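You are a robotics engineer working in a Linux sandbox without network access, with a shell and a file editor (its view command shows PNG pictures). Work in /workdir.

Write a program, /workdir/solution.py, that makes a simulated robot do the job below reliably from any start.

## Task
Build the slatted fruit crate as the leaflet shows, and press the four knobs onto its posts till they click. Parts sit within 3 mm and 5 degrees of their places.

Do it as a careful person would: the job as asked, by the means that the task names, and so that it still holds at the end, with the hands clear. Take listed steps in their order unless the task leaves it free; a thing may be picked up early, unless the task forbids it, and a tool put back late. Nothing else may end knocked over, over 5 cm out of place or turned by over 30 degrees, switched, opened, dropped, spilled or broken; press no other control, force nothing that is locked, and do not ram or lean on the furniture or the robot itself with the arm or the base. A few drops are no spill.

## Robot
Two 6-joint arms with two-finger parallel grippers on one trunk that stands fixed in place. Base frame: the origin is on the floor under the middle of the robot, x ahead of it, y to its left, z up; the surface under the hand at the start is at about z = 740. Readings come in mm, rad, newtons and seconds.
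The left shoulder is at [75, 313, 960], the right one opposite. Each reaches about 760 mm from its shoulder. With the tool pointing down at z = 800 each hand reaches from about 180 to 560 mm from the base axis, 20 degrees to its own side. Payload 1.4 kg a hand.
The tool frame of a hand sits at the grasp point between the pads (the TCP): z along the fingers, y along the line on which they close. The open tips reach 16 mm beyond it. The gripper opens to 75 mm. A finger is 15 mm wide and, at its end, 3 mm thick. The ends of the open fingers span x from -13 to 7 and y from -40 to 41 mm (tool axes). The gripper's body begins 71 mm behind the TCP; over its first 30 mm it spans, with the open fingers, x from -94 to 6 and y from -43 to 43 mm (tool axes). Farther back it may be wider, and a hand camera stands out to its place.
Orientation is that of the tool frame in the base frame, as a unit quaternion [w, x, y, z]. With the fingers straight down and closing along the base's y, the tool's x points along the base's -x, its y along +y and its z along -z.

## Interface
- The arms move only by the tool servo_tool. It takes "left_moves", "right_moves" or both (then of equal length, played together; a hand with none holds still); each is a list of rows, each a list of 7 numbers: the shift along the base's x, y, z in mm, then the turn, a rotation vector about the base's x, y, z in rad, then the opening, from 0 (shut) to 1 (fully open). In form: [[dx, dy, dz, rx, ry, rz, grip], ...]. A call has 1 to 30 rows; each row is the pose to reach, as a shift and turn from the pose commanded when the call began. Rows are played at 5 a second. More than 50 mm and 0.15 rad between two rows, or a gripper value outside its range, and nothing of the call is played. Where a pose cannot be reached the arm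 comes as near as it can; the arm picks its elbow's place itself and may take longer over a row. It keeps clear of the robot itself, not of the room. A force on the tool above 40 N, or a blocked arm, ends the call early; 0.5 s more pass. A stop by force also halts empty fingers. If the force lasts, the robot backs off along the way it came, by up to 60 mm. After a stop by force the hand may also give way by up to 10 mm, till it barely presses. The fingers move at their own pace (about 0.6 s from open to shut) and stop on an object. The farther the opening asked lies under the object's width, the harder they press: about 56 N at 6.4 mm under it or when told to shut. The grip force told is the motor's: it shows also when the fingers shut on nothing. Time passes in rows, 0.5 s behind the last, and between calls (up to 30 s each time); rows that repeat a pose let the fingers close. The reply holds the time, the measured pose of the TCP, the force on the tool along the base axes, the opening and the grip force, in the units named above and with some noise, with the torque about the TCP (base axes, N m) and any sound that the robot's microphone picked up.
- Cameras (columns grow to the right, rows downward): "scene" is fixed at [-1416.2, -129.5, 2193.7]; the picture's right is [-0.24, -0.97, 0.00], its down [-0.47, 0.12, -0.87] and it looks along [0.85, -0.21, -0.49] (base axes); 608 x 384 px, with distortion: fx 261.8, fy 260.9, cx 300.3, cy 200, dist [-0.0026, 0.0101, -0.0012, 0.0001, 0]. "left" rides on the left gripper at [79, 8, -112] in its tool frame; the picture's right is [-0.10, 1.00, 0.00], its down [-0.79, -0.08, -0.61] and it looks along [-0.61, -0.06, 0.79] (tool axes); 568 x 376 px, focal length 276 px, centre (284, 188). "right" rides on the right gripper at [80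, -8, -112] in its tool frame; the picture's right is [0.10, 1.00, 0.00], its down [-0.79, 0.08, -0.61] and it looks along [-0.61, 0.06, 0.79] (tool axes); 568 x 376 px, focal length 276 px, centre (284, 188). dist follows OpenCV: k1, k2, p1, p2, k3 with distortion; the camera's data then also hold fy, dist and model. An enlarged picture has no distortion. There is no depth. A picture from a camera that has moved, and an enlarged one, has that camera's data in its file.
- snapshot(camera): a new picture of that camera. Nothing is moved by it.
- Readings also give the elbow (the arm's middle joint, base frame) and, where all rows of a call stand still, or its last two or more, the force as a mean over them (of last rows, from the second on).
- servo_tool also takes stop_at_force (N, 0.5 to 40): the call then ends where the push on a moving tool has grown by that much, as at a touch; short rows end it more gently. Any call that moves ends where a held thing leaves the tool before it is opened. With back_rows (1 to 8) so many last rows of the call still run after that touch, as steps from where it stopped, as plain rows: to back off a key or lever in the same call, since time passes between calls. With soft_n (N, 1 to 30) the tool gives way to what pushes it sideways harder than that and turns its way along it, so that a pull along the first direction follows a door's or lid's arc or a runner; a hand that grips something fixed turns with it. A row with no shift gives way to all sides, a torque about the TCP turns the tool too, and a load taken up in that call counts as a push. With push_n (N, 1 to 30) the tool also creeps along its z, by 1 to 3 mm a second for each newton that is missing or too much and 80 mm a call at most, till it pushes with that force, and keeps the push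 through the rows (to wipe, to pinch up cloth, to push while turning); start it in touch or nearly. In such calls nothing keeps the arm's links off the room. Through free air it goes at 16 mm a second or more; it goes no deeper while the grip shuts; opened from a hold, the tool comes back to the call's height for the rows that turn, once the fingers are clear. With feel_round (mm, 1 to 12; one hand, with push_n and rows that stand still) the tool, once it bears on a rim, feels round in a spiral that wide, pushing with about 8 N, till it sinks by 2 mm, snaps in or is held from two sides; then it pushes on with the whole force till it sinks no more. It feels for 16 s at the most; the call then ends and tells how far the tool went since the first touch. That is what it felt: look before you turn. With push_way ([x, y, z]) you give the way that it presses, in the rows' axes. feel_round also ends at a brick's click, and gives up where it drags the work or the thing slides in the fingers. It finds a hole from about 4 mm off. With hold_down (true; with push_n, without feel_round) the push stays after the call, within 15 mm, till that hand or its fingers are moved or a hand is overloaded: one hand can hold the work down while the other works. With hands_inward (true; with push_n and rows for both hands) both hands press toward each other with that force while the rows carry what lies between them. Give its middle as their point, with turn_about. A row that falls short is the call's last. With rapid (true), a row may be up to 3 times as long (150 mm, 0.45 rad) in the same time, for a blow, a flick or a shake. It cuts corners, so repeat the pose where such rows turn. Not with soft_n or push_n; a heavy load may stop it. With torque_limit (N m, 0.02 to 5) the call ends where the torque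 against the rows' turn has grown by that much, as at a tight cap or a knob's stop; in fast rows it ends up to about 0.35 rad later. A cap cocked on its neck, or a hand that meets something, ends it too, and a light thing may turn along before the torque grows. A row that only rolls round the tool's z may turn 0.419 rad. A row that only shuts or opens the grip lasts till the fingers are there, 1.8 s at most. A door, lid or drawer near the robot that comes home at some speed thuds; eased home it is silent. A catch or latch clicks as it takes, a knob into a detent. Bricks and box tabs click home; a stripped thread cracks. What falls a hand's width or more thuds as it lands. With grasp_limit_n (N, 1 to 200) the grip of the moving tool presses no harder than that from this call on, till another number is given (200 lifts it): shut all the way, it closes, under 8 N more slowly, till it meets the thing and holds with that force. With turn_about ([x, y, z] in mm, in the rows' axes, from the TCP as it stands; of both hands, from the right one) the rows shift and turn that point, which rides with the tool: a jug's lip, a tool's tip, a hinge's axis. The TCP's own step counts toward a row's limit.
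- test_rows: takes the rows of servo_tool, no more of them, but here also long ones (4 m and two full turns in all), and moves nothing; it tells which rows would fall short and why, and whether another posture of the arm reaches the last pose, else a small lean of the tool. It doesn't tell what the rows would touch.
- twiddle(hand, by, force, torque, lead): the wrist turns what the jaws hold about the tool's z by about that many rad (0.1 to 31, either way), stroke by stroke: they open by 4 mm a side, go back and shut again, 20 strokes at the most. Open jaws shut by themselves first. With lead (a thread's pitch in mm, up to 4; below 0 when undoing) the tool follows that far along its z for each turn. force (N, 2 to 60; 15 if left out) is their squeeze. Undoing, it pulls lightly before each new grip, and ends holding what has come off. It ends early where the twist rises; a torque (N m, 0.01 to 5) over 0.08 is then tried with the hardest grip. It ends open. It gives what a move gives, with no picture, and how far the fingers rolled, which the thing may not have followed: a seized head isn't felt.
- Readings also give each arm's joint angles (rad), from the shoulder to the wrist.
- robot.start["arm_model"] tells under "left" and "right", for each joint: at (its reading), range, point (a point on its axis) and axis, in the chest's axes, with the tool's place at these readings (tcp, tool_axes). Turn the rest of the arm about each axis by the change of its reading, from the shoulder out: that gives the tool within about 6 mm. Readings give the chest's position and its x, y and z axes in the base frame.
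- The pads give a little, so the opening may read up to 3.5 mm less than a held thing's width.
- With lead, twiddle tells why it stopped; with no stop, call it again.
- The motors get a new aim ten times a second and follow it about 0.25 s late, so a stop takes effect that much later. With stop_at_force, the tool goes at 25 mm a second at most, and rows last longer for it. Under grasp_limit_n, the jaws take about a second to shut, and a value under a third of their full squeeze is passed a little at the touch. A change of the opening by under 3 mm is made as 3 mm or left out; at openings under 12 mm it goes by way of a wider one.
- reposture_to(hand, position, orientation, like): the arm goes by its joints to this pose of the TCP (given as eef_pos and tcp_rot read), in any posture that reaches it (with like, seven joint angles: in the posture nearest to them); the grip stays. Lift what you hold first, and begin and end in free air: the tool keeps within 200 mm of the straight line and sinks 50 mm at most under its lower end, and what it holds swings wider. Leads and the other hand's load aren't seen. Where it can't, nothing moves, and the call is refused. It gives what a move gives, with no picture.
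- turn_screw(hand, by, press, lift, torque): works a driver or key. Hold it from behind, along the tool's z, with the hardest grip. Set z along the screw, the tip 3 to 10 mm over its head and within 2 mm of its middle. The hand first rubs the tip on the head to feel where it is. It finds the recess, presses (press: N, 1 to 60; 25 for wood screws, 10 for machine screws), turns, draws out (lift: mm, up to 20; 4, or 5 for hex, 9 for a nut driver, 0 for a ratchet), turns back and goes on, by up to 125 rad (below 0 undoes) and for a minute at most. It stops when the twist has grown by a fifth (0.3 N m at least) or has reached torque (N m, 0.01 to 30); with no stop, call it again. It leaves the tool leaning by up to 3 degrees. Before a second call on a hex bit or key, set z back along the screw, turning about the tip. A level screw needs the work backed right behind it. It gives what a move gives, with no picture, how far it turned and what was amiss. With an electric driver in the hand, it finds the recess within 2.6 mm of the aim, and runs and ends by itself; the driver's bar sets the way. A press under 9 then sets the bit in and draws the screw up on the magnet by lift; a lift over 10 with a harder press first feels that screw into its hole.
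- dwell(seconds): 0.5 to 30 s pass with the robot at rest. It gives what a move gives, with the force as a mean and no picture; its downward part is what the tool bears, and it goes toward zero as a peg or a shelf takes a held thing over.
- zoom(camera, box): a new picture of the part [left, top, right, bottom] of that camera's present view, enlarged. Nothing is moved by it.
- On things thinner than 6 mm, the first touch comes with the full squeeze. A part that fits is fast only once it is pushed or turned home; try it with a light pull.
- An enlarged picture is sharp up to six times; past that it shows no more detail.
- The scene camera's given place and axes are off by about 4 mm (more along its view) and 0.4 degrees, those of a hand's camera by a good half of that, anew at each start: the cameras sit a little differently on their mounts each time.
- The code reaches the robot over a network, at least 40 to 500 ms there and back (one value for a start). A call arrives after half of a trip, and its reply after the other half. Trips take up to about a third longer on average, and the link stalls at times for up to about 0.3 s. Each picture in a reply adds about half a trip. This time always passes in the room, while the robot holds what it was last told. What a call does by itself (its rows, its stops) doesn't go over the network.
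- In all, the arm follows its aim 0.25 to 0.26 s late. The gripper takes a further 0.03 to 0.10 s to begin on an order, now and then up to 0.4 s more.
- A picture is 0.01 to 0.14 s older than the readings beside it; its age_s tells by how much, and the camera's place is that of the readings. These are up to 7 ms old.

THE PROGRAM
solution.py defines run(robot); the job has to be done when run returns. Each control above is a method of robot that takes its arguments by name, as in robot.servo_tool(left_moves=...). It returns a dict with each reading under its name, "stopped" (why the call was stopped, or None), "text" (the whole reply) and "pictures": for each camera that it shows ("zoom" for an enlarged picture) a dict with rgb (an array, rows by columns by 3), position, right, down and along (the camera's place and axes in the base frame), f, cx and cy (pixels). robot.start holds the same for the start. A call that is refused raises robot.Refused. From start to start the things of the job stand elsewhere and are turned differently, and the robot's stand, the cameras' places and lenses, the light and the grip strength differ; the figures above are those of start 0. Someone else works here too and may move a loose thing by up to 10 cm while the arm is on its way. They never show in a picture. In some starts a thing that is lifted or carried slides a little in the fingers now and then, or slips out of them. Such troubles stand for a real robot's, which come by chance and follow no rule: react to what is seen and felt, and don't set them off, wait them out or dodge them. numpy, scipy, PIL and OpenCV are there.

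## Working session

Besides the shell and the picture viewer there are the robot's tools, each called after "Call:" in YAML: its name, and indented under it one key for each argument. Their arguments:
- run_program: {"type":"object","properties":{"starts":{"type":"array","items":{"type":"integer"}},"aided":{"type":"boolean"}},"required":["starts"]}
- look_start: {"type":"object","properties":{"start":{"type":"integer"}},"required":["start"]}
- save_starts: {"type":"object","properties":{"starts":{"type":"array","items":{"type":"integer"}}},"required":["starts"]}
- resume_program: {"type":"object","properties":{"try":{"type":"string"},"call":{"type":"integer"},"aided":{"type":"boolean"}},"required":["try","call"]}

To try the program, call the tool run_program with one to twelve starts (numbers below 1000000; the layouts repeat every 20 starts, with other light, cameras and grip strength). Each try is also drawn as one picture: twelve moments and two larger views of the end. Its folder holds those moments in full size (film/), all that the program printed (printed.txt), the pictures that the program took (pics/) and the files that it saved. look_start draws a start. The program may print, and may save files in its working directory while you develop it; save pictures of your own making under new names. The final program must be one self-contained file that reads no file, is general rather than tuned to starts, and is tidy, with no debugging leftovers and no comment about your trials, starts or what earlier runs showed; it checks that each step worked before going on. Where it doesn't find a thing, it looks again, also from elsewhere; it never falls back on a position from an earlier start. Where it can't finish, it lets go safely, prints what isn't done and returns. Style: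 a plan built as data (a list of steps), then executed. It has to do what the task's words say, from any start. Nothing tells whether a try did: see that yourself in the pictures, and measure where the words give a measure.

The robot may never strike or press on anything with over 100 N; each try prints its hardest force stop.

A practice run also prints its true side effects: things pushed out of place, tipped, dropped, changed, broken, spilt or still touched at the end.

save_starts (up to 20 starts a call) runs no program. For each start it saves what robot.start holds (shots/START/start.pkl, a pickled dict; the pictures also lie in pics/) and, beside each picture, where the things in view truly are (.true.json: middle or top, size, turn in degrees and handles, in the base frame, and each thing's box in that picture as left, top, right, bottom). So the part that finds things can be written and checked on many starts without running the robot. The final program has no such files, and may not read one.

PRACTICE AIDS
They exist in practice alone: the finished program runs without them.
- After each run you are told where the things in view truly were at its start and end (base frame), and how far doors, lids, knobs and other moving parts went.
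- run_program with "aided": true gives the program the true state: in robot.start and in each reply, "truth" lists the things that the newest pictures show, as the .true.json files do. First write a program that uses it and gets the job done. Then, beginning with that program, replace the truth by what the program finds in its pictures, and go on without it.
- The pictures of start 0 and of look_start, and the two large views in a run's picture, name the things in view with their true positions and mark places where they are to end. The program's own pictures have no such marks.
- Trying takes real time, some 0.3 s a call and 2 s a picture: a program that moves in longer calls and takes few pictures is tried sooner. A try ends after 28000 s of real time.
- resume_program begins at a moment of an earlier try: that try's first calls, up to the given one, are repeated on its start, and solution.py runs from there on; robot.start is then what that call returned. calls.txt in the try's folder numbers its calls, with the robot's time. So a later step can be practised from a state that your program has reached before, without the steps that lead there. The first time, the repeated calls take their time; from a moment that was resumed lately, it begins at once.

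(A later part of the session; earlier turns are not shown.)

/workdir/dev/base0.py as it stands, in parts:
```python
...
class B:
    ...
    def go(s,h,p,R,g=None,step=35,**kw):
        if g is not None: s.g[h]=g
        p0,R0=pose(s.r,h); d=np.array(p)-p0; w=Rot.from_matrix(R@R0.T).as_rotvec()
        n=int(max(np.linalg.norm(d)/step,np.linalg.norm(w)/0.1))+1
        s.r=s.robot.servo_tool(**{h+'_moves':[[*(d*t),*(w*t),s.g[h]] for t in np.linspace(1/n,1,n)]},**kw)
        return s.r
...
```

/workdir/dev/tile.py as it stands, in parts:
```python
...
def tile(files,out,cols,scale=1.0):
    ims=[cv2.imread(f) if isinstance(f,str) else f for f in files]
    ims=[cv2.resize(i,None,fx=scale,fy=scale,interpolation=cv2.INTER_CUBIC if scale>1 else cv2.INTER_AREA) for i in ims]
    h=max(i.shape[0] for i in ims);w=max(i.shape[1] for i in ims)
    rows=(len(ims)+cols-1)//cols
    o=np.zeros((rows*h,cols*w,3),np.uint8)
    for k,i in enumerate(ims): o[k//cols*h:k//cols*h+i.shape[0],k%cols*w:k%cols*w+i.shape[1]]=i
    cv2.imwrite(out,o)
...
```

View /workdir/dev/t.png

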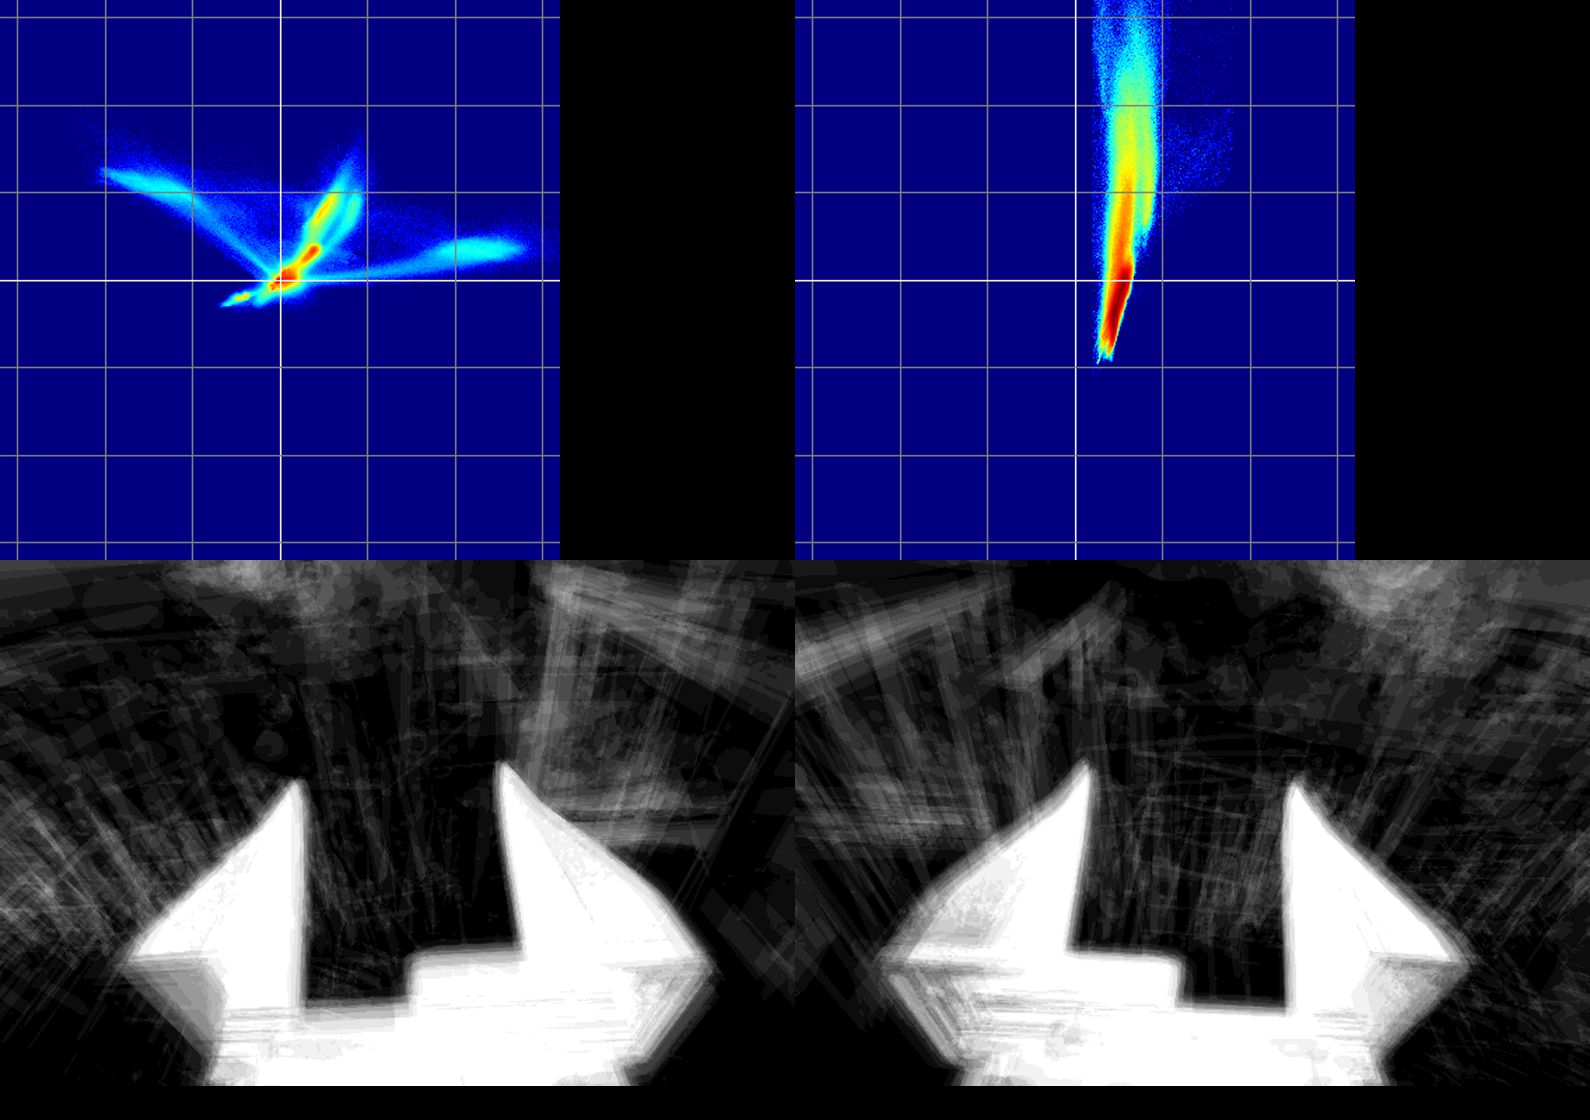

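```bash
mkdir -p /workdir/src; cd /workdir; cat > src/a_geometry.py <<'E'
"""Builds the slatted fruit crate and presses the four knobs onto its posts.

The arms' readings are too coarse to thread a slat onto two posts, so every
step is guided by the hand cameras: a 3D model of all parts is fitted to the
edges in each picture, and one Kalman filter keeps the parts' poses together
with the arms' errors. The job is a list of steps (PLAN) that Builder executes.
Lengths are in mm and angles in rad; poses are 4 x 4 matrices.
"""
import itertools
from collections import namedtuple

import cv2
import numpy as np

HANDS = ("left", "right")
TABLE_Z = 740.0
SLAT_WIDTH, SLAT_HEIGHT = 24.0, 18.0
HOLE_RADIUS, HOLE_INSET = 6.0, 15.0
SLAT_LENGTH = {"short": 190.0, "long": 260.0}
POST_X, POST_Y = 115.0, 80.0
POST_RADIUS, POST_TOP = 4.75, 139.0
RUNNER_HEIGHT = 15.0
KNOB_RADIUS, KNOB_HEIGHT = 12.0, 24.0
BACKGROUND, WOOD, BROWN, RED, GREEN, BLACK = range(6)
UP = np.array([0.0, 0.0, 1.0])


# ---------------------------------------------------------------- geometry

def rot(vector):
    return cv2.Rodrigues(np.asarray(vector, float))[0]


def rotvec(matrix):
    return cv2.Rodrigues(np.ascontiguousarray(matrix[:3, :3]))[0].ravel()


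def frame(position=(0, 0, 0), rotation=np.eye(3)):
    pose = np.eye(4)
    pose[:3, :3], pose[:3, 3] = rotation, position
    return pose


def flat(x, y, z, yaw):
    return frame((x, y, z), rot(UP * yaw))


def inv(pose):
    return frame(-pose[:3, :3].T @ pose[:3, 3], pose[:3, :3].T)


def apply(pose, points):
    return np.asarray(points, float) @ pose[:3, :3].T + pose[:3, 3]


def yaw_of(pose):
    return np.arctan2(pose[1, 0], pose[0, 0])


def wrap(angle, period=2 * np.pi):
    return (angle + period / 2) % period - period / 2


def norm(vectors):
    return np.linalg.norm(vectors, axis=-1)


def unit(vectors):
    return vectors / (norm(vectors)[..., None] + 1e-12)


def difference(goal, pose):
    """The shift and the turn, in base axes, that take pose to goal."""
    return np.r_[goal[:3, 3] - pose[:3, 3], rotvec(goal[:3, :3] @ pose[:3, :3].T)]


def displaced(pose, step):
    return frame(pose[:3, 3] + step[:3], rot(step[3:]) @ pose[:3, :3])


def raised(pose, height):
    return frame(pose[:3, 3] + UP * height, pose[:3, :3])


def twists(axes, centre):
    """Twists (6 x 6) of shifts along three axes and of turns about them at centre."""
    return np.block([[axes, np.cross(centre, axes.T).T], [np.zeros((3, 3)), axes]])


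def tool_down(heading, tilt=0.0):
    """Fingers down, camera looking toward heading, tips swung that way by tilt."""
    return rot(UP * heading) @ rot((0, -tilt, 0)) @ np.diag([-1.0, 1.0, -1.0])


class Solid:
    """A convex solid through stacked polygons, with sample points on its edges."""

    def __init__(self, rings, colour, spacing=3.0):
        rings = np.asarray(rings, float)
        self.colour = colour
        self.corners = rings.reshape(-1, 3)
        self.centre = self.corners.mean(0)
        self.radius = norm(self.corners - self.centre).max()
        bands, n = len(rings) - 1, rings.shape[1]
        ahead = np.roll(rings, -1, axis=1)
        sides = unit(np.cross(ahead[:-1] - rings[:-1], rings[1:] - rings[:-1]))
        self.normals = np.vstack([sides.reshape(-1, 3), -UP, UP])
        self.offsets = (self.normals @ self.corners.T).max(1)
        edges = []
        for k, i in itertools.product(range(bands + 1), range(n)):
            below = (k - 1) * n + i if k else bands * n
            above = k * n + i if k < bands else bands * n + 1
            edges.append((rings[k, i], ahead[k, i], below, above))
            if k < bands:
                edges.append((rings[k, i], rings[k + 1, i], k * n + (i - 1) % n, k * n + i))
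        points, steps, faces = [], [], []
        for a, b, *pair in edges:
            count = max(1, round(norm(b - a) / spacing))
            points += [a + (b - a) * (j + 0.5) / count for j in range(count)]
            steps += [(b - a) / count] * count
            faces += [pair] * count
        self.points, self.steps, self.faces = np.array(points), np.array(steps), np.array(faces)
        self.sharp = (self.normals[self.faces[:, 0]] * self.normals[self.faces[:, 1]]).sum(1) < 0.3

    def hit(self, origin, rays):
        """How far each unit ray goes before it enters the solid (inf if it misses), and by which face."""
        distance, face = np.full(len(rays), np.inf), np.zeros(len(rays), int)
        to_centre = self.centre - origin
        near = np.flatnonzero(to_centre @ to_centre - (rays @ to_centre) ** 2 < self.radius ** 2)
        slope = rays[near] @ self.normals.T
        t = (self.offsets - self.normals @ origin) / np.where(np.abs(slope) < 1e-9, 1e-9, slope)
        entries = np.where(slope < 0, t, -np.inf)
        enter, leave = entries.max(1), np.where(slope < 0, np.inf, t).min(1)
        distance[near] = np.where((enter < leave) & (enter > 0), enter, np.inf)
        face[near] = entries.argmax(1)
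        return distance, face

    def clearance(self, points):
        """A lower bound of the points' distances from the solid; negative inside."""
        return (points @ self.normals.T - self.offsets).max(-1)


def rectangle(x0, x1, y0, y1, z):
    return [(x0, y0, z), (x1, y0, z), (x1, y1, z), (x0, y1, z)]


def circle(x, y, z, radius, n=20):
    angles = np.arange(n) * 2 * np.pi / n
    return np.c_[x + radius * np.cos(angles), y + radius * np.sin(angles), np.full(n, z)]


def box(x, y, length, width, z0, z1, colour):
    outline = (x - length / 2, x + length / 2, y - width / 2, y + width / 2)
    return Solid([rectangle(*outline, z0), rectangle(*outline, z1)], colour)


def turned(x, y, profile, colour):
    return Solid([circle(x, y, z, radius) for z, radius in profile], colour)


POSTS = [(i * POST_X, j * POST_Y) for i, j in ((1, 1), (1, -1), (-1, -1), (-1, 1))]


def crate_solids():
    """The crate floor; its origin lies on the table and its x runs along the runners."""
    runners = [box(0, j * POST_Y, 260, 24, 0, RUNNER_HEIGHT, WOOD) for j in (-1, 1)]
    boards = [box(i * 50.0, 0, 42, 184, RUNNER_HEIGHT, RUNNER_HEIGHT + 6, WOOD) for i in (-1.5, -0.5, 0.5, 1.5)]
    profile = [(RUNNER_HEIGHT, POST_RADIUS), (POST_TOP - 7, POST_RADIUS), (POST_TOP, 2.75)]
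    return runners + boards + [turned(x, y, profile, BROWN) for x, y in POSTS]


def knob_solids():
    half = KNOB_HEIGHT / 2
    return [turned(0, 0, [(-half, KNOB_RADIUS), (half - 3, KNOB_RADIUS), (half, KNOB_RADIUS - 3)], BROWN)]


def gripper_solids(opening):
    """Fingers and rail in the tool frame."""
    solids = [box(-43.5, 0, 101, 88, -101, -64, BLACK)]
    sections = [(-66, -94, 29.0), (-48, -62, 23.0), (-18, -26, 9.0), (16, -5, 3.0)]
    for side, pair in itertools.product((-1, 1), zip(sections, sections[1:])):
        rings = [rectangle(back, 7, *sorted((side * opening / 2, side * (opening / 2 + thick))), z)
                 for z, back, thick in pair]
        solids.append(Solid(rings, BLACK, spacing=8.0))
    return solids


class Part:
    """A loose part. Its pose is relative to its parent: the table (None), an arm or the crate."""

    def __init__(self, kind, colour, pose):
        self.kind, self.colour, self.pose = kind, colour, pose
        self.parent, self.slot = None, None
        self.rims = np.zeros((0, 2, 3))
        if kind == "crate":
            self.solids, self.size = crate_solids(), np.array([260.0, 184.0, POST_TOP])
        elif kind == "knob":
            self.solids, self.size = knob_solids(), np.full(3, KNOB_HEIGHT)
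        else:
            self.size = np.array([SLAT_LENGTH[kind], SLAT_WIDTH, SLAT_HEIGHT])
            self.solids = [box(0, 0, *self.size[:2], -SLAT_HEIGHT / 2, SLAT_HEIGHT / 2, colour)]
            self.holes = np.array([(i * (self.size[0] / 2 - HOLE_INSET), 0, 0) for i in (-1, 1)])
            rims = [circle(x, 0, z * SLAT_HEIGHT / 2, HOLE_RADIUS, 16)[::z]
                    for x in self.holes[:, 0] for z in (-1, 1)]
            self.rims = np.vstack([np.stack([r, (np.roll(r, -1, 0) - np.roll(r, 1, 0)) / 2], 1) for r in rims])

    def __repr__(self):
        name = {WOOD: "plain ", RED: "red ", GREEN: "green "}.get(self.colour)
        return f"{self.kind} {name}slat" if self.kind in SLAT_LENGTH else self.kind

E
cat > dev/ov1.py <<'E'
import pickle,sys
sys.path.insert(0,'dev'); from tile import tile
exec(open('src/a_geometry.py').read())
log=pickle.load(open('runs/006_start0/log.pkl','rb'))
out=[]
for i in [2,4,5,6,8]:
    e=log[i]; c=e['pic']; h=e['h']; r=e['r']; q=r[h+'_tcp_rot']
    from scipy.spatial.transform import Rotation as Ro
    T=frame(r[h+'_eef_pos'],Ro.from_quat([*q[1:],q[0]]).as_matrix())
    C=frame(c['position'],np.array([c['right'],c['down'],c['along']]).T)
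    im=np.clip(c['rgb'][:,:,::-1]*1.6,0,255).astype(np.uint8)
    for s in gripper_solids(r[h+'_opening']):
        X=apply(inv(C)@T,s.corners); X=X[X[:,2]>5]; u=(X[:,:2]/X[:,2:]*c['f']+[c['cx'],c['cy']]).astype(np.int32)
        cv2.polylines(im,[cv2.convexHull(u)],True,(0,255,255))
    out.append(im)
tile(out,'dev/t.png',3,1)
E
python3 dev/ov1.py
```

```text
(no output)
```

View /workdir/dev/t.png

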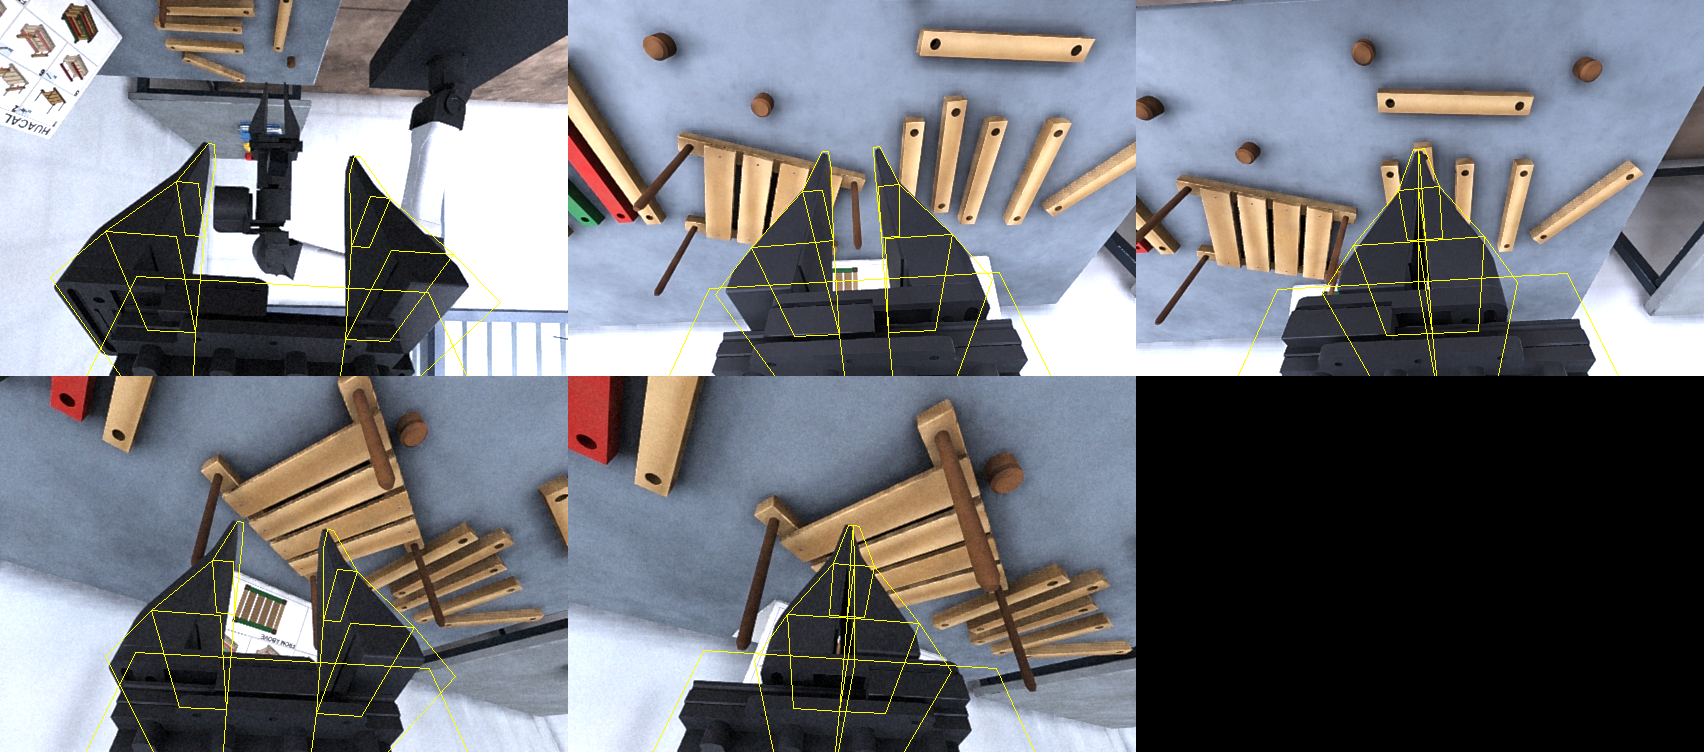

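```bash
cd /workdir; cat > src/b_picture.py <<'E'

# ---------------------------------------------------------------- pictures

# log(R/G), log(B/G) and log brightness of each colour's lit face, relative to the table
SHADES = np.array([(0, 0, -0.2), (0.25, -0.44, 0.15), (0.42, -0.40, -0.4),
                   (1.15, -0.18, -0.45), (-0.75, -0.53, -0.7), (0, 0, -1.2)])


def lookup(image, pixels):
    """Bilinear samples of an image at pixels (rows x columns x 2)."""
    return cv2.remap(image, (pixels - 0.5).astype(np.float32), None, cv2.INTER_LINEAR,
                     borderMode=cv2.BORDER_REPLICATE)


class Picture:
    """A hand camera's picture, with its colours measured against the grey of the table."""

    def __init__(self, data, grey=None):
        self.f, self.centre = data["f"], np.array([data["cx"], data["cy"]])
        self.read_pose = frame(data["position"], rot(rotvec(np.array([data[k] for k in ("right", "down", "along")]).T)))
        rgb = data["rgb"]
        if data.get("dist") is not None:
            lens = np.array([[self.f, 0, data["cx"]], [0, data.get("fy", self.f), data["cy"]], [0, 0, 1]])
            ideal = np.array([[self.f, 0, data["cx"]], [0, self.f, data["cy"]], [0, 0, 1]])
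            rgb = cv2.undistort(rgb, lens, np.array(data["dist"], float), None, ideal)
        self.size = np.array(rgb.shape[1::-1])
        self.rgb = cv2.GaussianBlur(rgb.astype(np.float32), (0, 0), 0.6)
        logs = np.log(self.rgb + 8)
        shades = np.dstack([logs[..., 0] - logs[..., 1], logs[..., 2] - logs[..., 1], logs.mean(2)])
        if grey is None:
            table = (norm(shades[..., :2]) < 0.22) & (shades[..., 2] > 4.3) & (shades[..., 2] < 5.15)
            grey = np.median(shades[table], axis=0) if table.sum() > 500 else np.array([0, 0, 4.8])
        self.grey = grey
        self.shades = (shades - grey).astype(np.float32)
        red, blue, _ = cv2.split(cv2.GaussianBlur(self.shades, (0, 0), 0.7))
        is_red = np.clip((red - 0.55) / 0.25, 0, 1)
        is_green = np.clip((-red - blue - 0.35) / 0.4, 0, 1) * (red < -0.1) * (blue < -0.05)
        is_wood = np.clip((-blue - 0.16) / 0.14, 0, 1) * (red > 0.03) * (1 - is_red)
        none = np.zeros_like(red)
        self.maps = np.stack([none, is_wood, is_wood, is_red, is_green, none])

    def project(self, points):
        """Pixels of points given in the camera's frame."""
        return self.f * points[..., :2] / np.maximum(points[..., 2:], 1.0) + self.centre

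    def rays(self, pixels):
        slopes = (np.asarray(pixels, float) - self.centre) / self.f
        return unit(np.concatenate([slopes, np.ones_like(slopes[..., :1])], axis=-1))

    def contains(self, pixels, margin=0):
        return ((pixels >= margin) & (pixels < self.size - margin)).all(-1)

    def cover(self, solids, pose, margin):
        """Mask of solids whose frame has the given pose in the camera's frame, grown by margin pixels."""
        mask = np.zeros(self.size[::-1], np.uint8)
        for solid in solids:
            points = apply(pose, np.vstack([solid.corners, solid.points]))
            points = points[points[:, 2] > 15]
            if len(points) > 2:
                outline = cv2.convexHull(np.clip(self.project(points), -9000, 9000).astype(np.int32))
                cv2.fillConvexPoly(mask, outline, 1)
        size = 2 * int(margin) + 1
        return cv2.dilate(mask, cv2.getStructuringElement(cv2.MORPH_ELLIPSE, (size, size))).astype(bool)

    def find_edges(self, edges, pixels, reach):
        """For each model edge point, the offset along its normal to the real edge, and how well that matches."""
        span = int(np.ceil(reach.max())) + 4
        offsets = np.arange(-span, span + 0.1, 0.5)
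        line = pixels[:, None] + offsets[:, None] * edges.normal[:, None]
        along = (edges.normal[:, ::-1] * (1, -1))[:, None]
        shades, rgb = (sum(lookup(image, line + k * along) for k in (-1, 0, 1)) / 3
                       for image in (self.shades, self.rgb))
        inner, outer, offsets = shades[:, :-8], shades[:, 8:], offsets[4:-4]
        expected = edges.outside - edges.inside
        weighted = expected * edges.trust
        contrast = ((outer - inner) * weighted[:, None]).sum(2) / (expected * weighted).sum(1)[:, None]
        slack = 0.12 + 0.3 * norm(edges.inside[:, :2])
        misfit = norm(inner[..., :2] - edges.inside[:, None, :2]) / slack[:, None]
        quality = np.tanh(1.3 * contrast) * np.exp(-0.5 * misfit ** 2)
        nearness = np.exp(-0.8 * (offsets / reach[:, None]) ** 2) * (np.abs(offsets) <= reach[:, None])
        best, rows = (quality * nearness).argmax(1), np.arange(len(pixels))

        direction = unit(rgb[rows, best + 8] - rgb[rows, best])
        slope = ((rgb[:, 2:] - rgb[:, :-2]) * direction[:, None]).sum(2)
        window = best[:, None] + np.arange(7)
        peak = np.clip(window[rows, slope[rows[:, None], window].argmax(1)], 1, slope.shape[1] - 2)
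        before, top, after = (slope[rows, peak + k] for k in (-1, 0, 1))
        fine = np.clip((after - before) / np.maximum(2 * (2 * top - before - after), 1e-3), -1, 1)
        return -span + 0.5 * (peak + 1 + fine), np.clip(quality[rows, best], 0, 1) * (top > 1.5)

E
cat > src/c_arm.py <<'E'

# ---------------------------------------------------------------- arms

JOINTS = [0, 1, 3, 4, 5, 6]
# An arm's unknown errors: where it stands, its joints' zeros, their sag and
# their present play, and how its camera sits on the gripper.
STAND, ZERO, SAG, PLAY, MOUNT = slice(0, 3), slice(3, 9), slice(9, 15), slice(15, 21), slice(21, 27)
ARM_SIGMA = np.r_[1.0, 1.0, 3.0, [0.012] * 3, [0.035] * 3, [0.004] * 6, [0.004] * 3, [0.012] * 3,
                  [2.5] * 3, [0.004] * 3]


def cross_matrices(axes):
    return np.cross(np.eye(3), axes[:, None, :])


class Arm:
    """One arm: its kinematics, its last readings and the estimate of its errors."""

    def __init__(self, hand, start):
        self.hand, self.side = hand, 1 if hand == "left" else -1
        model = start["arm_model"][hand]
        chest = frame(start["chest position"], np.array(start["chest axes"]).T)
        self.home, self.limits = np.array(model["at"])[JOINTS], np.array(model["range"])[JOINTS]
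        self.points = apply(chest, np.array(model["point"])[JOINTS])
        self.axes = unit(np.array(model["axis"])[JOINTS] @ chest[:3, :3].T)
        self.crosses = cross_matrices(self.axes)
        self.home_pose = frame(start[hand + "_eef_pos"],
                               rot(rotvec(chest[:3, :3] @ np.array(model["tool_axes"]).T)))
        self.shoulder = self.points[0]
        self.mount = inv(self.home_pose) @ Picture(start["pictures"][hand]).read_pose
        self.errors, self.slot = np.zeros(len(ARM_SIGMA)), None
        self.grip, self.load = 1.0, None
        self.read(start)

    def read(self, reply):
        w, *vector = unit(np.array(reply[self.hand + "_tcp_rot"], float))
        turn = unit(np.array(vector)) * 2 * np.arctan2(norm(vector), w)
        self.read_pose = frame(reply[self.hand + "_eef_pos"], rot(turn))
        self.angles = np.array(reply[self.hand + "_joint angles"])[JOINTS]
        self.opening = reply[self.hand + "_opening"]
        self.force = np.array(reply[self.hand + "_wrist_force"])

    def chain(self, angles):
        """The tool's pose and the joints' points and axes at these angles."""
        turn = (angles - self.home)[:, None, None]
        turns = np.eye(3) + np.sin(turn) * self.crosses + (1 - np.cos(turn)) * self.crosses @ self.crosses
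        rotation, shift = np.eye(3), np.zeros(3)
        points, axes = np.empty((6, 3)), np.empty((6, 3))
        for i in range(6):
            points[i], axes[i] = rotation @ self.points[i] + shift, rotation @ self.axes[i]
            rotation = rotation @ turns[i]
            shift = points[i] - rotation @ self.points[i]
        return frame(shift, rotation) @ self.home_pose, points, axes

    def solve(self, pose):
        """Joint angles for a tool pose, and how far (rad) they stay from the ends of their range."""
        wrist = pose[:3, 3] - 150 * pose[:3, 2] - self.shoulder
        bearing = np.arctan2(wrist[1], wrist[0]) * self.axes[0, 2]
        angles = np.array([bearing, 0.5, 1.4, 1.0, np.pi / 2, 0.0])
        for _ in range(25):
            reached, points, axes = self.chain(angles)
            miss = difference(pose, reached) * (1, 1, 1, 200, 200, 200)
            if norm(miss) < 0.05:
                room = np.minimum(angles - self.limits[:, 0], self.limits[:, 1] - angles)
                return angles, min(room.min(), room[2] / 3)
            jacobian = np.vstack([np.cross(axes, reached[:3, 3] - points).T, 200 * axes.T])
            step = np.linalg.solve(jacobian.T @ jacobian + 30 * np.eye(6), jacobian.T @ miss)
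            angles = np.clip(angles + step * min(1, 0.6 / np.abs(step).max()), *self.limits.T)
        return angles, -1.0

    def moments(self, angles):
        """Each joint's load by gravity, in arbitrary units near 1."""
        pose, points, axes = self.chain(angles)
        masses = [(2, points[2], 1.0), (3, points[3], 0.8), (6, apply(pose, (-44, 0, -100)), 1.0)]
        return sum(weight * (np.cross(place - points, -UP) * axes).sum(1) * (np.arange(6) < last)
                   for last, place, weight in masses) / np.array([1, 800, 400, 150, 100, 100])

    def correction(self, angles):
        """Takes a pose that is read at these angles to where it truly is."""
        errors = self.errors
        true = angles + errors[ZERO] + errors[SAG] * self.moments(angles) + errors[PLAY]
        return frame(errors[STAND]) @ self.chain(true)[0] @ inv(self.chain(angles)[0])

    def tool(self):
        return self.correction(self.angles) @ self.read_pose

    def camera_in_tool(self):
        return displaced(self.mount, self.errors[MOUNT])

    def camera(self):
        return self.tool() @ self.camera_in_tool()

    def jacobian(self, of_camera):
        """Twists of the tool, or of its camera, per unit of each error."""
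        _, points, axes = self.chain(self.angles)
        joints = np.vstack([np.cross(points, axes).T, axes.T])
        mount = twists(self.tool()[:3, :3], self.camera()[:3, 3]) * of_camera
        return np.hstack([np.eye(6, 3), joints, joints * self.moments(self.angles), joints, mount])

E
cat > src/d_world.py <<'E'

# ---------------------------------------------------------------- the model of the table

Edges = namedtuple("Edges", "owner point normal inside outside trust colour outline weight")


def resting(shift, turn):
    """Uncertainty of a part that lies flat."""
    return np.array([shift, shift, 0.05, 2e-4, 2e-4, turn])


class World:
    """Kalman filter over the arms' errors and the parts' poses, fed by edges in pictures."""

    def __init__(self, arms):
        self.arms, self.parts = arms, []
        self.cov = np.zeros((0, 0))
        for arm in arms:
            arm.slot = self._grow(ARM_SIGMA)

    def _grow(self, sigma):
        n = len(self.cov)
        self.cov = np.pad(self.cov, (0, len(sigma)))
        self.cov[n:, n:] = np.diag(np.square(sigma))
        return np.arange(n, n + len(sigma))

    def add(self, part, sigma):
        if part.slot is None:
            part.slot = self._grow(sigma)
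        if part not in self.parts:
            self.parts.append(part)
        self.cov[part.slot], self.cov[:, part.slot] = 0, 0
        self.loosen(part, sigma)

    def loosen(self, part, sigma):
        self.cov[part.slot, part.slot] += np.square(sigma)

    def attach(self, part, parent, pose, sigma):
        part.parent, part.pose = parent, pose
        self.add(part, sigma)

    def arm_moved(self, arm, travel):
        """A joint that has turned sits anew in its play."""
        kept = np.exp(-np.abs(travel) / 0.05 - norm(travel) / 0.5)
        index = arm.slot[PLAY]
        arm.errors[PLAY] *= kept
        self.cov[index] *= kept[:, None]
        self.cov[:, index] *= kept
        self.cov[index, index] += ARM_SIGMA[PLAY] ** 2 * (1.01 - kept ** 2)

    def parent_pose(self, part):
        if part.parent is None:
            return np.eye(4)
        return part.parent.tool() if part.parent in self.arms else self.pose(part.parent)

    def pose(self, part):
        return self.parent_pose(part) @ part.pose

    def jacobian(self, thing, of_camera=False):
        """Twists of a part, a tool or a camera per unit of each unknown."""
        result = np.zeros((6, len(self.cov)))
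        if thing in self.arms:
            result[:, thing.slot] = thing.jacobian(of_camera)
        elif thing is not None:
            result = self.jacobian(thing.parent)
            result[:, thing.slot] = twists(self.parent_pose(thing)[:3, :3], self.pose(thing)[:3, 3])
        return result

    def doubt(self, a, b, point):
        """Covariance of where a point of a lies relative to b."""
        twist = self.jacobian(a) - self.jacobian(b)
        motion = twist[:3] + np.cross(twist[3:].T, point).T
        return motion @ self.cov @ motion.T

    def shift(self, step):
        for arm in self.arms:
            arm.errors = arm.errors + step[arm.slot]
        for part in self.parts:
            part.pose = displaced(part.pose, step[part.slot])

    def save(self):
        return self.cov.copy(), [arm.errors.copy() for arm in self.arms], [(p, p.pose) for p in self.parts]

    def restore(self, saved):
        cov, errors, poses = saved
        self.cov = cov.copy()
        for arm, values in zip(self.arms, errors):
            arm.errors = values.copy()
        for part, pose in poses:
            part.pose = pose

    # -- what a camera should see

    def cast(self, camera, rays):
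        """For rays in the camera's frame: distance, part number, colour and shade of what they meet."""
        distance, owner = np.full(len(rays), np.inf), np.full(len(rays), -1)
        colour, shade = np.zeros(len(rays), int), np.tile(SHADES[BACKGROUND], (len(rays), 1))
        for number, part in enumerate(self.parts):
            pose = self.pose(part)
            view = inv(pose) @ camera
            local = rays @ view[:3, :3].T
            for solid in part.solids:
                reach, face = solid.hit(view[:3, 3], local)
                nearer = reach < distance
                distance[nearer], owner[nearer], colour[nearer] = reach[nearer], number, solid.colour
                dimming = 0.5 * (1 - solid.normals[face[nearer]] @ pose[2, :3])
                shade[nearer] = SHADES[solid.colour] - dimming[:, None] * UP
        return distance, owner, colour, shade

    def blind(self, arm, picture):
        """Masks of what the grippers hide: of all parts, and of the part in the hand."""
        scale = picture.f / 276
        tool, own = inv(arm.camera_in_tool()), gripper_solids(arm.opening)
        hidden = picture.cover(own, tool, 8 * scale)
        other = self.arms[1 - self.arms.index(arm)]
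        hidden |= picture.cover(gripper_solids(other.opening) + [WRIST], inv(arm.camera()) @ other.tool(), 14 * scale)
        return hidden, picture.cover(own[:1], tool, 2 * scale)

    def edges(self, arm, picture, blind):
        """The model's edge points that this picture should show."""
        camera = arm.camera()
        found = []
        for number, part in enumerate(self.parts):
            view = inv(camera) @ self.pose(part)
            eye = inv(view)[:3, 3]
            groups = []
            for solid in part.solids:
                facing = (solid.normals @ eye > solid.offsets)[solid.faces]
                show = (facing[:, 0] != facing[:, 1]) | (facing.all(1) & solid.sharp)
                groups.append((solid.points[show], solid.steps[show], solid.centre, solid.colour))
            if len(part.rims) and not isinstance(part.parent, Part):
                rims = part.rims[(eye[2] - part.rims[:, 0, 2]) * np.sign(part.rims[:, 0, 2]) > 0.25 * norm(eye)]
                groups.append((rims[:, 0], rims[:, 1], None, part.colour))
            for points, steps, centre, colour in groups:
                at = apply(view, points)
                pixels = picture.project(at)
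                step = picture.project(apply(view, points + steps)) - pixels
                normal = unit(step[:, ::-1] * (1, -1))
                if centre is None:
                    toward = picture.project(apply(view, points * UP + part.holes[(points[:, 0] > 0) * 1])) - pixels
                else:
                    toward = pixels - picture.project(apply(view, points + 0.02 * (centre - points)))
                normal *= np.where((normal * toward).sum(1) < 0, -1, 1)[:, None]
                stride = np.maximum(1, (3.5 // np.maximum(norm(step), 0.3)).astype(int))
                keep = (at[:, 2] > 30) & picture.contains(pixels, 4) & (np.arange(len(points)) % stride == 0)
                keep[keep] = ~blind[part.parent is arm][tuple(pixels[keep].astype(int).T[::-1])]
                same = np.ones(keep.sum(), int)
                found.append((number * same, points[keep], at[keep], normal[keep], colour * same,
                              (norm(step) * stride)[keep], same * (centre is None)))
        owner, point, at, normal, colour, length, is_rim = (np.concatenate(c) for c in zip(*found))
        pixels, n = picture.project(at), len(owner)
        probes = np.vstack([pixels - 1.5 * normal, pixels + 1.5 * normal])
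        distance, met, met_colour, shade = self.cast(camera, picture.rays(probes))
        behind = distance[n:] > norm(at) - 0.04 * norm(at)
        keep = (met[:n] == owner) & (met_colour[:n] == colour) & (np.abs(distance[:n] - norm(at)) < 0.05 * norm(at))
        inside, outside, beyond = shade[:n], shade[n:], met_colour[n:]
        outside[is_rim > 0] -= (0, 0, 0.8)
        alike = (beyond == colour) & (norm(outside - inside) < 0.1) & (distance[n:] > norm(at) + 5)
        outside[alike] -= (0, 0, 0.3)
        trust = np.where((beyond == BACKGROUND)[:, None], (1, 1, 0.0), (1, 1, 0.4))
        if arm.load is not None:
            fingers = picture.cover(gripper_solids(arm.opening)[1:], inv(arm.camera_in_tool()), 2)
            by_finger = fingers[tuple(probes[n:].astype(int).T[::-1])]
            outside[by_finger], trust[by_finger], alike[by_finger] = SHADES[BLACK], (1, 1, 0.1), False
            keep &= ~by_finger | (arm.load.kind != "knob")
        keep &= behind & (((outside - inside) ** 2 * trust).sum(1) > 0.02)
        outline = np.maximum(beyond, WOOD + (beyond > 0) * 1) != np.maximum(colour, BROWN)
        weight = np.minimum(length / 10, 1.0) * np.where(alike, 0.4, 1.0)
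        return Edges(*(c[keep] for c in (owner, point, normal, inside, outside, trust, colour, outline, weight)))

    def linearise(self, arm, picture, edges):
        """The edge points' pixels and depths, and how the pixels move per unit of each unknown."""
        camera, own = arm.camera(), self.jacobian(arm, of_camera=True)
        at, motion = np.zeros((len(edges.owner), 3)), np.zeros((len(edges.owner), 3, len(self.cov)))
        for number in np.unique(edges.owner):
            part, rows = self.parts[number], edges.owner == number
            points = apply(self.pose(part), edges.point[rows])
            twist = self.jacobian(part) - own
            at[rows] = apply(inv(camera), points)
            motion[rows] = camera[:3, :3].T @ (twist[:3] - cross_matrices(points) @ twist[3:])
        slopes = at[:, :2, None] / at[:, 2:, None]
        return picture.project(at), at[:, 2], (motion[:, :2] - slopes * motion[:, 2:]) * picture.f / at[:, 2:, None]

    # -- fitting

    def _search(self, arm, picture, blind):
        """A random search over the uncertain unknowns, which brings the outlines near the real ones."""
        edges = self.edges(arm, picture, blind)
        edges = Edges(*(c[edges.outline][::1 + edges.outline.sum() // 400] for c in edges))
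        if len(edges.owner) < 20:
            return np.zeros(len(self.cov))
        pixels, _, motion = self.linearise(arm, picture, edges)
        root = np.linalg.cholesky(self.cov)
        modes, sizes, mixes = np.linalg.svd(motion.reshape(-1, len(root)) @ root, full_matrices=False)
        count = min(8, (sizes / np.sqrt(len(pixels)) > 1.0).sum())
        if count == 0:
            return np.zeros(len(self.cov))
        modes = (modes[:, :count] * sizes[:count]).T
        random, seen = np.random.default_rng(0), (~blind[0]).astype(np.float32)
        best = np.zeros(count)
        trials = random.normal(size=(3000, count)) * 1.3
        for blur in (4.0, 4.0, 2.5, 2.5, 1.5):
            maps = [cv2.GaussianBlur(m * seen, (0, 0), blur) for m in picture.maps]
            maps = np.stack(maps) / (cv2.GaussianBlur(seen, (0, 0), blur) + 0.02)
            trials[0] = best
            moved = pixels + (trials @ modes).reshape(len(trials), -1, 2)
            score = -1.0 * (trials ** 2).sum(1)
            for sign in (1, -1):
                probes = np.clip(moved - sign * blur * edges.normal, 0, picture.size - 1).astype(int)
                score += sign * maps[edges.colour, probes[..., 1], probes[..., 0]].sum(1)
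            elite = trials[np.argsort(-score)[:30]]
            best = elite[0]
            steps = np.minimum(0.6, 0.6 * blur * np.sqrt(len(pixels)) / sizes[:count])
            trials = elite[random.integers(30, size=1000)] + random.normal(size=(1000, count)) * steps
        return root @ mixes[:count].T @ best

    def fit(self, arm, picture):
        """Fits the model to a picture. Gives each part's visible edge length and the share of it that was found."""
        blind = self.blind(arm, picture)
        prior, scale = np.linalg.inv(self.cov), picture.f / 276
        moved = self._search(arm, picture, blind)
        self.shift(moved)
        cov = self.cov
        for limit in (8.0, 5.0, 3.0, 2.0):
            edges = self.edges(arm, picture, blind)
            if len(edges.owner) < 10:
                self.shift(-moved)
                return {}
            pixels, depth, motion = self.linearise(arm, picture, edges)
            rows = (motion * edges.normal[:, :, None]).sum(1)
            spread = np.sqrt((rows @ self.cov * rows).sum(1))
            reach = np.clip(1.5 + 2.5 * spread, 2.0, limit * np.sqrt(scale))
            offset, quality = picture.find_edges(edges, pixels, reach)
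            noise = np.hypot(0.35, 0.15 * picture.f / depth)
            step = np.zeros(len(cov))
            for width in (1.0, 0.6, 0.4, 0.3):
                inlier = 1 / (1 + ((offset - rows @ step) / np.maximum(1.6 * noise, width * reach)) ** 2) ** 2
                weight = edges.weight * inlier * np.clip(2.5 * quality - 0.5, 0, 1) / noise ** 2
                information = prior + rows.T * weight @ rows
                step = np.linalg.solve(information, rows.T @ (weight * offset) - prior @ moved)
            self.shift(step)
            moved = moved + step
        cov = np.linalg.inv(information)
        self.cov = (cov + cov.T) / 2
        good = (quality > 0.3) & (np.abs(offset - rows @ step) < 2.5 * noise + 0.3)
        length = edges.weight * 10 * depth / picture.f * np.where(edges.outline, 1.0, 0.4)
        self.trace = edges, pixels + (rows @ step)[:, None] * edges.normal, offset - rows @ step, quality, good  # DEV
        return {self.parts[k]: (length[edges.owner == k].sum(),
                                np.average(good[edges.owner == k], weights=length[edges.owner == k]))
                for k in np.unique(edges.owner)}

E
python3 - <<'E'
s=open('/workdir/src/a_geometry.py').read()
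s=s.replace('''class Part:''','''WRIST = turned(-44, 0, [(-250, 45.0), (-101, 34.0)], BLACK)
CAMERA = [box(79, 0, 44, 50, -136, -94, BLACK), box(20, 0, 100, 30, -134, -114, BLACK)]


class Part:''')
open('/workdir/src/a_geometry.py','w').write(s)
E
cat dev/base0.py > solution.py; cat >> solution.py <<'E'
def run(robot):
    b=B(robot); rng=np.random.default_rng(1)
    b.log.append(dict(start=robot.start))
    for h,s in [('left',1),('right',-1)]:
        o='left' if s<0 else 'right'
        b.go(o,[200,-s*480,1000],tool(0,0.1))
        b.go(h,[300,s*300,1000],tool(0,0.2),g=0.32)
        def pic():
            b.pic(h); b.log[-1]['truth']=robot_truth[0]
        for k in range(14):
            bear=-s*rng.uniform(-0.5,0.8); r=rng.uniform(280,430); z=rng.uniform(925,990)
            tilt=rng.uniform(0,0.35)+(z-925)*0.003
            p=np.array([60+r*np.cos(bear),s*300+r*np.sin(bear),z]); R=tool(bear*0.6+rng.uniform(-.6,.6),tilt)
            b.go(h,p,R); b.pic(h); b.log[-1]['goal']=(p,R)
        b.go(h,[420,s*110,930],tool(-s*0.5,0.1)); b.pic(h)
        for d in [(1,0,0),(1,0,0),(1,0,0),(-1,0,0),(-2,0,0),(0,2,0),(0,1,0),(0,-1,0),(0,-2,0),(0,0,2),(0,0,-2)]:
            b.r=robot.servo_tool(**{h+'_moves':[[*d,0,0,0,0.32]]*2}); b.pic(h); b.log[-1]['cmd']=[*d,0,0,0]
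        for d in [(0,0,.01),(0,0,.01),(0,0,.01),(0,0,-.01),(0,0,-.01),(0,0,-.02),(0,.02,0),(0,-.02,0),(0,-.02,0),(.02,0,0),(-.02,0,0),(-.02,0,0)]:
            b.r=robot.servo_tool(**{h+'_moves':[[0,0,0,*d,0.32]]*2}); b.pic(h); b.log[-1]['cmd']=[0,0,0,*d]
    b.save()
E
```

```text
(no output)
```

Call:
run_program:
  starts: [1,4,6]
  aided: true

```text
start 1: the program ran to its end; ended at 138 s after 156 calls; force stops 0; side effects: none; picture: runs/007_start1/film.png
truly, at the start (base frame, mm): crate floor middle [560.0, -30.0, 809.0], turned 89.0 degrees; short plain slat middle [555.0, 130.0, 749.0], turned 0.0 degrees; short plain slat middle [516.0, 173.0, 749.0], turned 1.0 degrees; long plain slat middle [610.0, -393.0, 749.0], turned 3.0 degrees; long plain slat middle [542.0, -226.0, 749.0], turned 6.0 degrees; short plain slat middle [569.0, 243.0, 749.0], turned -5.0 degrees; short plain slat middle [540.0, 300.0, 749.0], turned 4.0 degrees; long red slat middle [543.0, -290.0, 749.0], turned 2.0 degrees; long red slat middle [524.0, -456.0, 749.0], turned -2.0 degrees; short plain slat middle [450.0, 480.0, 749.0], turned -174.0 degrees; short plain slat middle [637.0, 412.0, 749.0], turned -9.0 degrees; long green slat middle [534.0, -559.0, 749.0], turned 153.0 degrees; long green slat middle [520.0, -338.0, 749.0], turned 0.0 degrees; corner knob middle [369.0, 87.0, 752.0], turned 78.0 degrees; corner knob middle [360.0, -7.0, 752.0], turned 10.0 degrees; corner knob middle [385.0, 215.0, 752.0], turned -14.0 degrees
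truly, at the end (base frame, mm): crate floor middle [560.0, -30.0, 809.0], turned 89.0 degrees; short plain slat middle [555.0, 130.0, 749.0], turned 0.0 degrees; short plain slat middle [516.0, 173.0, 749.0], turned 1.0 degrees; long plain slat middle [610.0, -393.0, 749.0], turned 3.0 degrees; long plain slat middle [542.0, -226.0, 749.0], turned 6.0 degrees; short plain slat middle [569.0, 243.0, 749.0], turned -5.0 degrees; short plain slat middle [540.0, 300.0, 749.0], turned 4.0 degrees; long red slat middle [543.0, -290.0, 749.0], turned 2.0 degrees; long red slat middle [524.0, -456.0, 749.0], turned -2.0 degrees; short plain slat middle [450.0, 480.0, 749.0], turned -174.0 degrees; short plain slat middle [637.0, 412.0, 749.0], turned -9.0 degrees; long green slat middle [534.0, -559.0, 749.0], turned 153.0 degrees; long green slat middle [520.0, -338.0, 749.0], turned 0.0 degrees; corner knob middle [369.0, 87.0, 752.0], turned 78.0 degrees; corner knob middle [360.0, -7.0, 752.0], turned 10.0 degrees; corner knob middle [385.0, 215.0, 752.0], turned -14.0 degrees

start 4: the program ran to its end; ended at 115 s after 156 calls; force stops 0; side effects: none; picture: runs/007_start4/film.png
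truly, at the start (base frame, mm): crate floor middle [530.0, 2.0, 809.0], turned -92.0 degrees; short plain slat middle [530.0, 181.0, 749.0], turned -2.0 degrees; short plain slat middle [552.0, 239.0, 749.0], turned 2.0 degrees; long plain slat middle [625.0, -285.0, 749.0], turned 0.0 degrees; long plain slat middle [602.0, -163.0, 749.0], turned 180.0 degrees; short plain slat middle [555.0, 288.0, 749.0], turned 0.0 degrees; short plain slat middle [566.0, 349.0, 749.0], turned -4.0 degrees; long red slat middle [500.0, -229.0, 749.0], turned 6.0 degrees; long red slat middle [461.0, -354.0, 749.0], turned -13.0 degrees; short plain slat middle [549.0, 411.0, 749.0], turned -5.0 degrees; short plain slat middle [423.0, 546.0, 749.0], turned 20.0 degrees; long green slat middle [578.0, -429.0, 749.0], turned -2.0 degrees; long green slat middle [469.0, -515.0, 749.0], turned -180.0 degrees; corner knob middle [409.0, 309.0, 752.0], turned 157.0 degrees; corner knob middle [408.0, 405.0, 752.0], turned -129.0 degrees; corner knob middle [349.0, 16.0, 752.0], turned 179.0 degrees
truly, at the end (base frame, mm): crate floor middle [530.0, 2.0, 809.0], turned -92.0 degrees; short plain slat middle [530.0, 181.0, 749.0], turned -2.0 degrees; short plain slat middle [552.0, 239.0, 749.0], turned 2.0 degrees; long plain slat middle [625.0, -285.0, 749.0], turned 0.0 degrees; long plain slat middle [602.0, -163.0, 749.0], turned 180.0 degrees; short plain slat middle [555.0, 288.0, 749.0], turned 0.0 degrees; short plain slat middle [566.0, 349.0, 749.0], turned -4.0 degrees; long red slat middle [500.0, -229.0, 749.0], turned 6.0 degrees; long red slat middle [461.0, -354.0, 749.0], turned -13.0 degrees; short plain slat middle [549.0, 411.0, 749.0], turned -5.0 degrees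; short plain slat middle [423.0, 546.0, 749.0], turned 20.0 degrees; long green slat middle [578.0, -429.0, 749.0], turned -2.0 degrees; long green slat middle [469.0, -515.0, 749.0], turned -180.0 degrees; corner knob middle [409.0, 309.0, 752.0], turned 157.0 degrees; corner knob middle [408.0, 405.0, 752.0], turned -129.0 degrees; corner knob middle [349.0, 16.0, 752.0], turned 179.0 degrees

start 6: the program ran to its end; ended at 124 s after 156 calls; force stops 0; side effects: none; picture: runs/007_start6/film.png
truly, at the start (base frame, mm): crate floor middle [560.0, 10.0, 809.0], turned -81.0 degrees; short plain slat middle [574.0, 188.0, 749.0], turned 3.0 degrees; short plain slat middle [541.0, 241.0, 749.0], turned 3.0 degrees; long plain slat middle [533.0, -346.0, 749.0], turned 1.0 degrees; long plain slat middle [494.0, -192.0, 749.0], turned -1.0 degrees; short plain slat middle [523.0, 301.0, 749.0], turned -1.0 degrees; short plain slat middle [555.0, 342.0, 749.0], turned 0.0 degrees; long red slat middle [520.0, -234.0, 749.0], turned 0.0 degrees; long red slat middle [516.0, -412.0, 749.0], turned 0.0 degrees; short plain slat middle [625.0, 395.0, 749.0], turned 4.0 degrees; short plain slat middle [586.0, 524.0, 749.0], turned 51.0 degrees; long green slat middle [506.0, -502.0, 749.0], turned -11.0 degrees; long green slat middle [551.0, -283.0, 749.0], turned 1.0 degrees; corner knob middle [343.0, 83.0, 752.0], turned -28.0 degrees; corner knob middle [364.0, -12.0, 752.0], turned 97.0 degrees; corner knob middle [376.0, 356.0, 752.0], turned -175.0 degrees
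truly, at the end (base frame, mm): crate floor middle [560.0, 10.0, 809.0], turned -81.0 degrees; short plain slat middle [574.0, 188.0, 749.0], turned 3.0 degrees; short plain slat middle [541.0, 241.0, 749.0], turned 3.0 degrees; long plain slat middle [533.0, -346.0, 749.0], turned 1.0 degrees; long plain slat middle [494.0, -192.0, 749.0], turned -1.0 degrees; short plain slat middle [523.0, 301.0, 749.0], turned -1.0 degrees; short plain slat middle [555.0, 342.0, 749.0], turned 0.0 degrees; long red slat middle [520.0, -234.0, 749.0], turned 0.0 degrees; long red slat middle [516.0, -412.0, 749.0], turned 0.0 degrees; short plain slat middle [625.0, 395.0, 749.0], turned 4.0 degrees; short plain slat middle [586.0, 524.0, 749.0], turned 51.0 degrees; long green slat middle [506.0, -502.0, 749.0], turned -11.0 degrees; long green slat middle [551.0, -283.0, 749.0], turned 1.0 degrees; corner knob middle [343.0, 83.0, 752.0], turned -28.0 degrees; corner knob middle [364.0, -12.0, 752.0], turned 97.0 degrees; corner knob middle [376.0, 356.0, 752.0], turned -175.0 degrees
```

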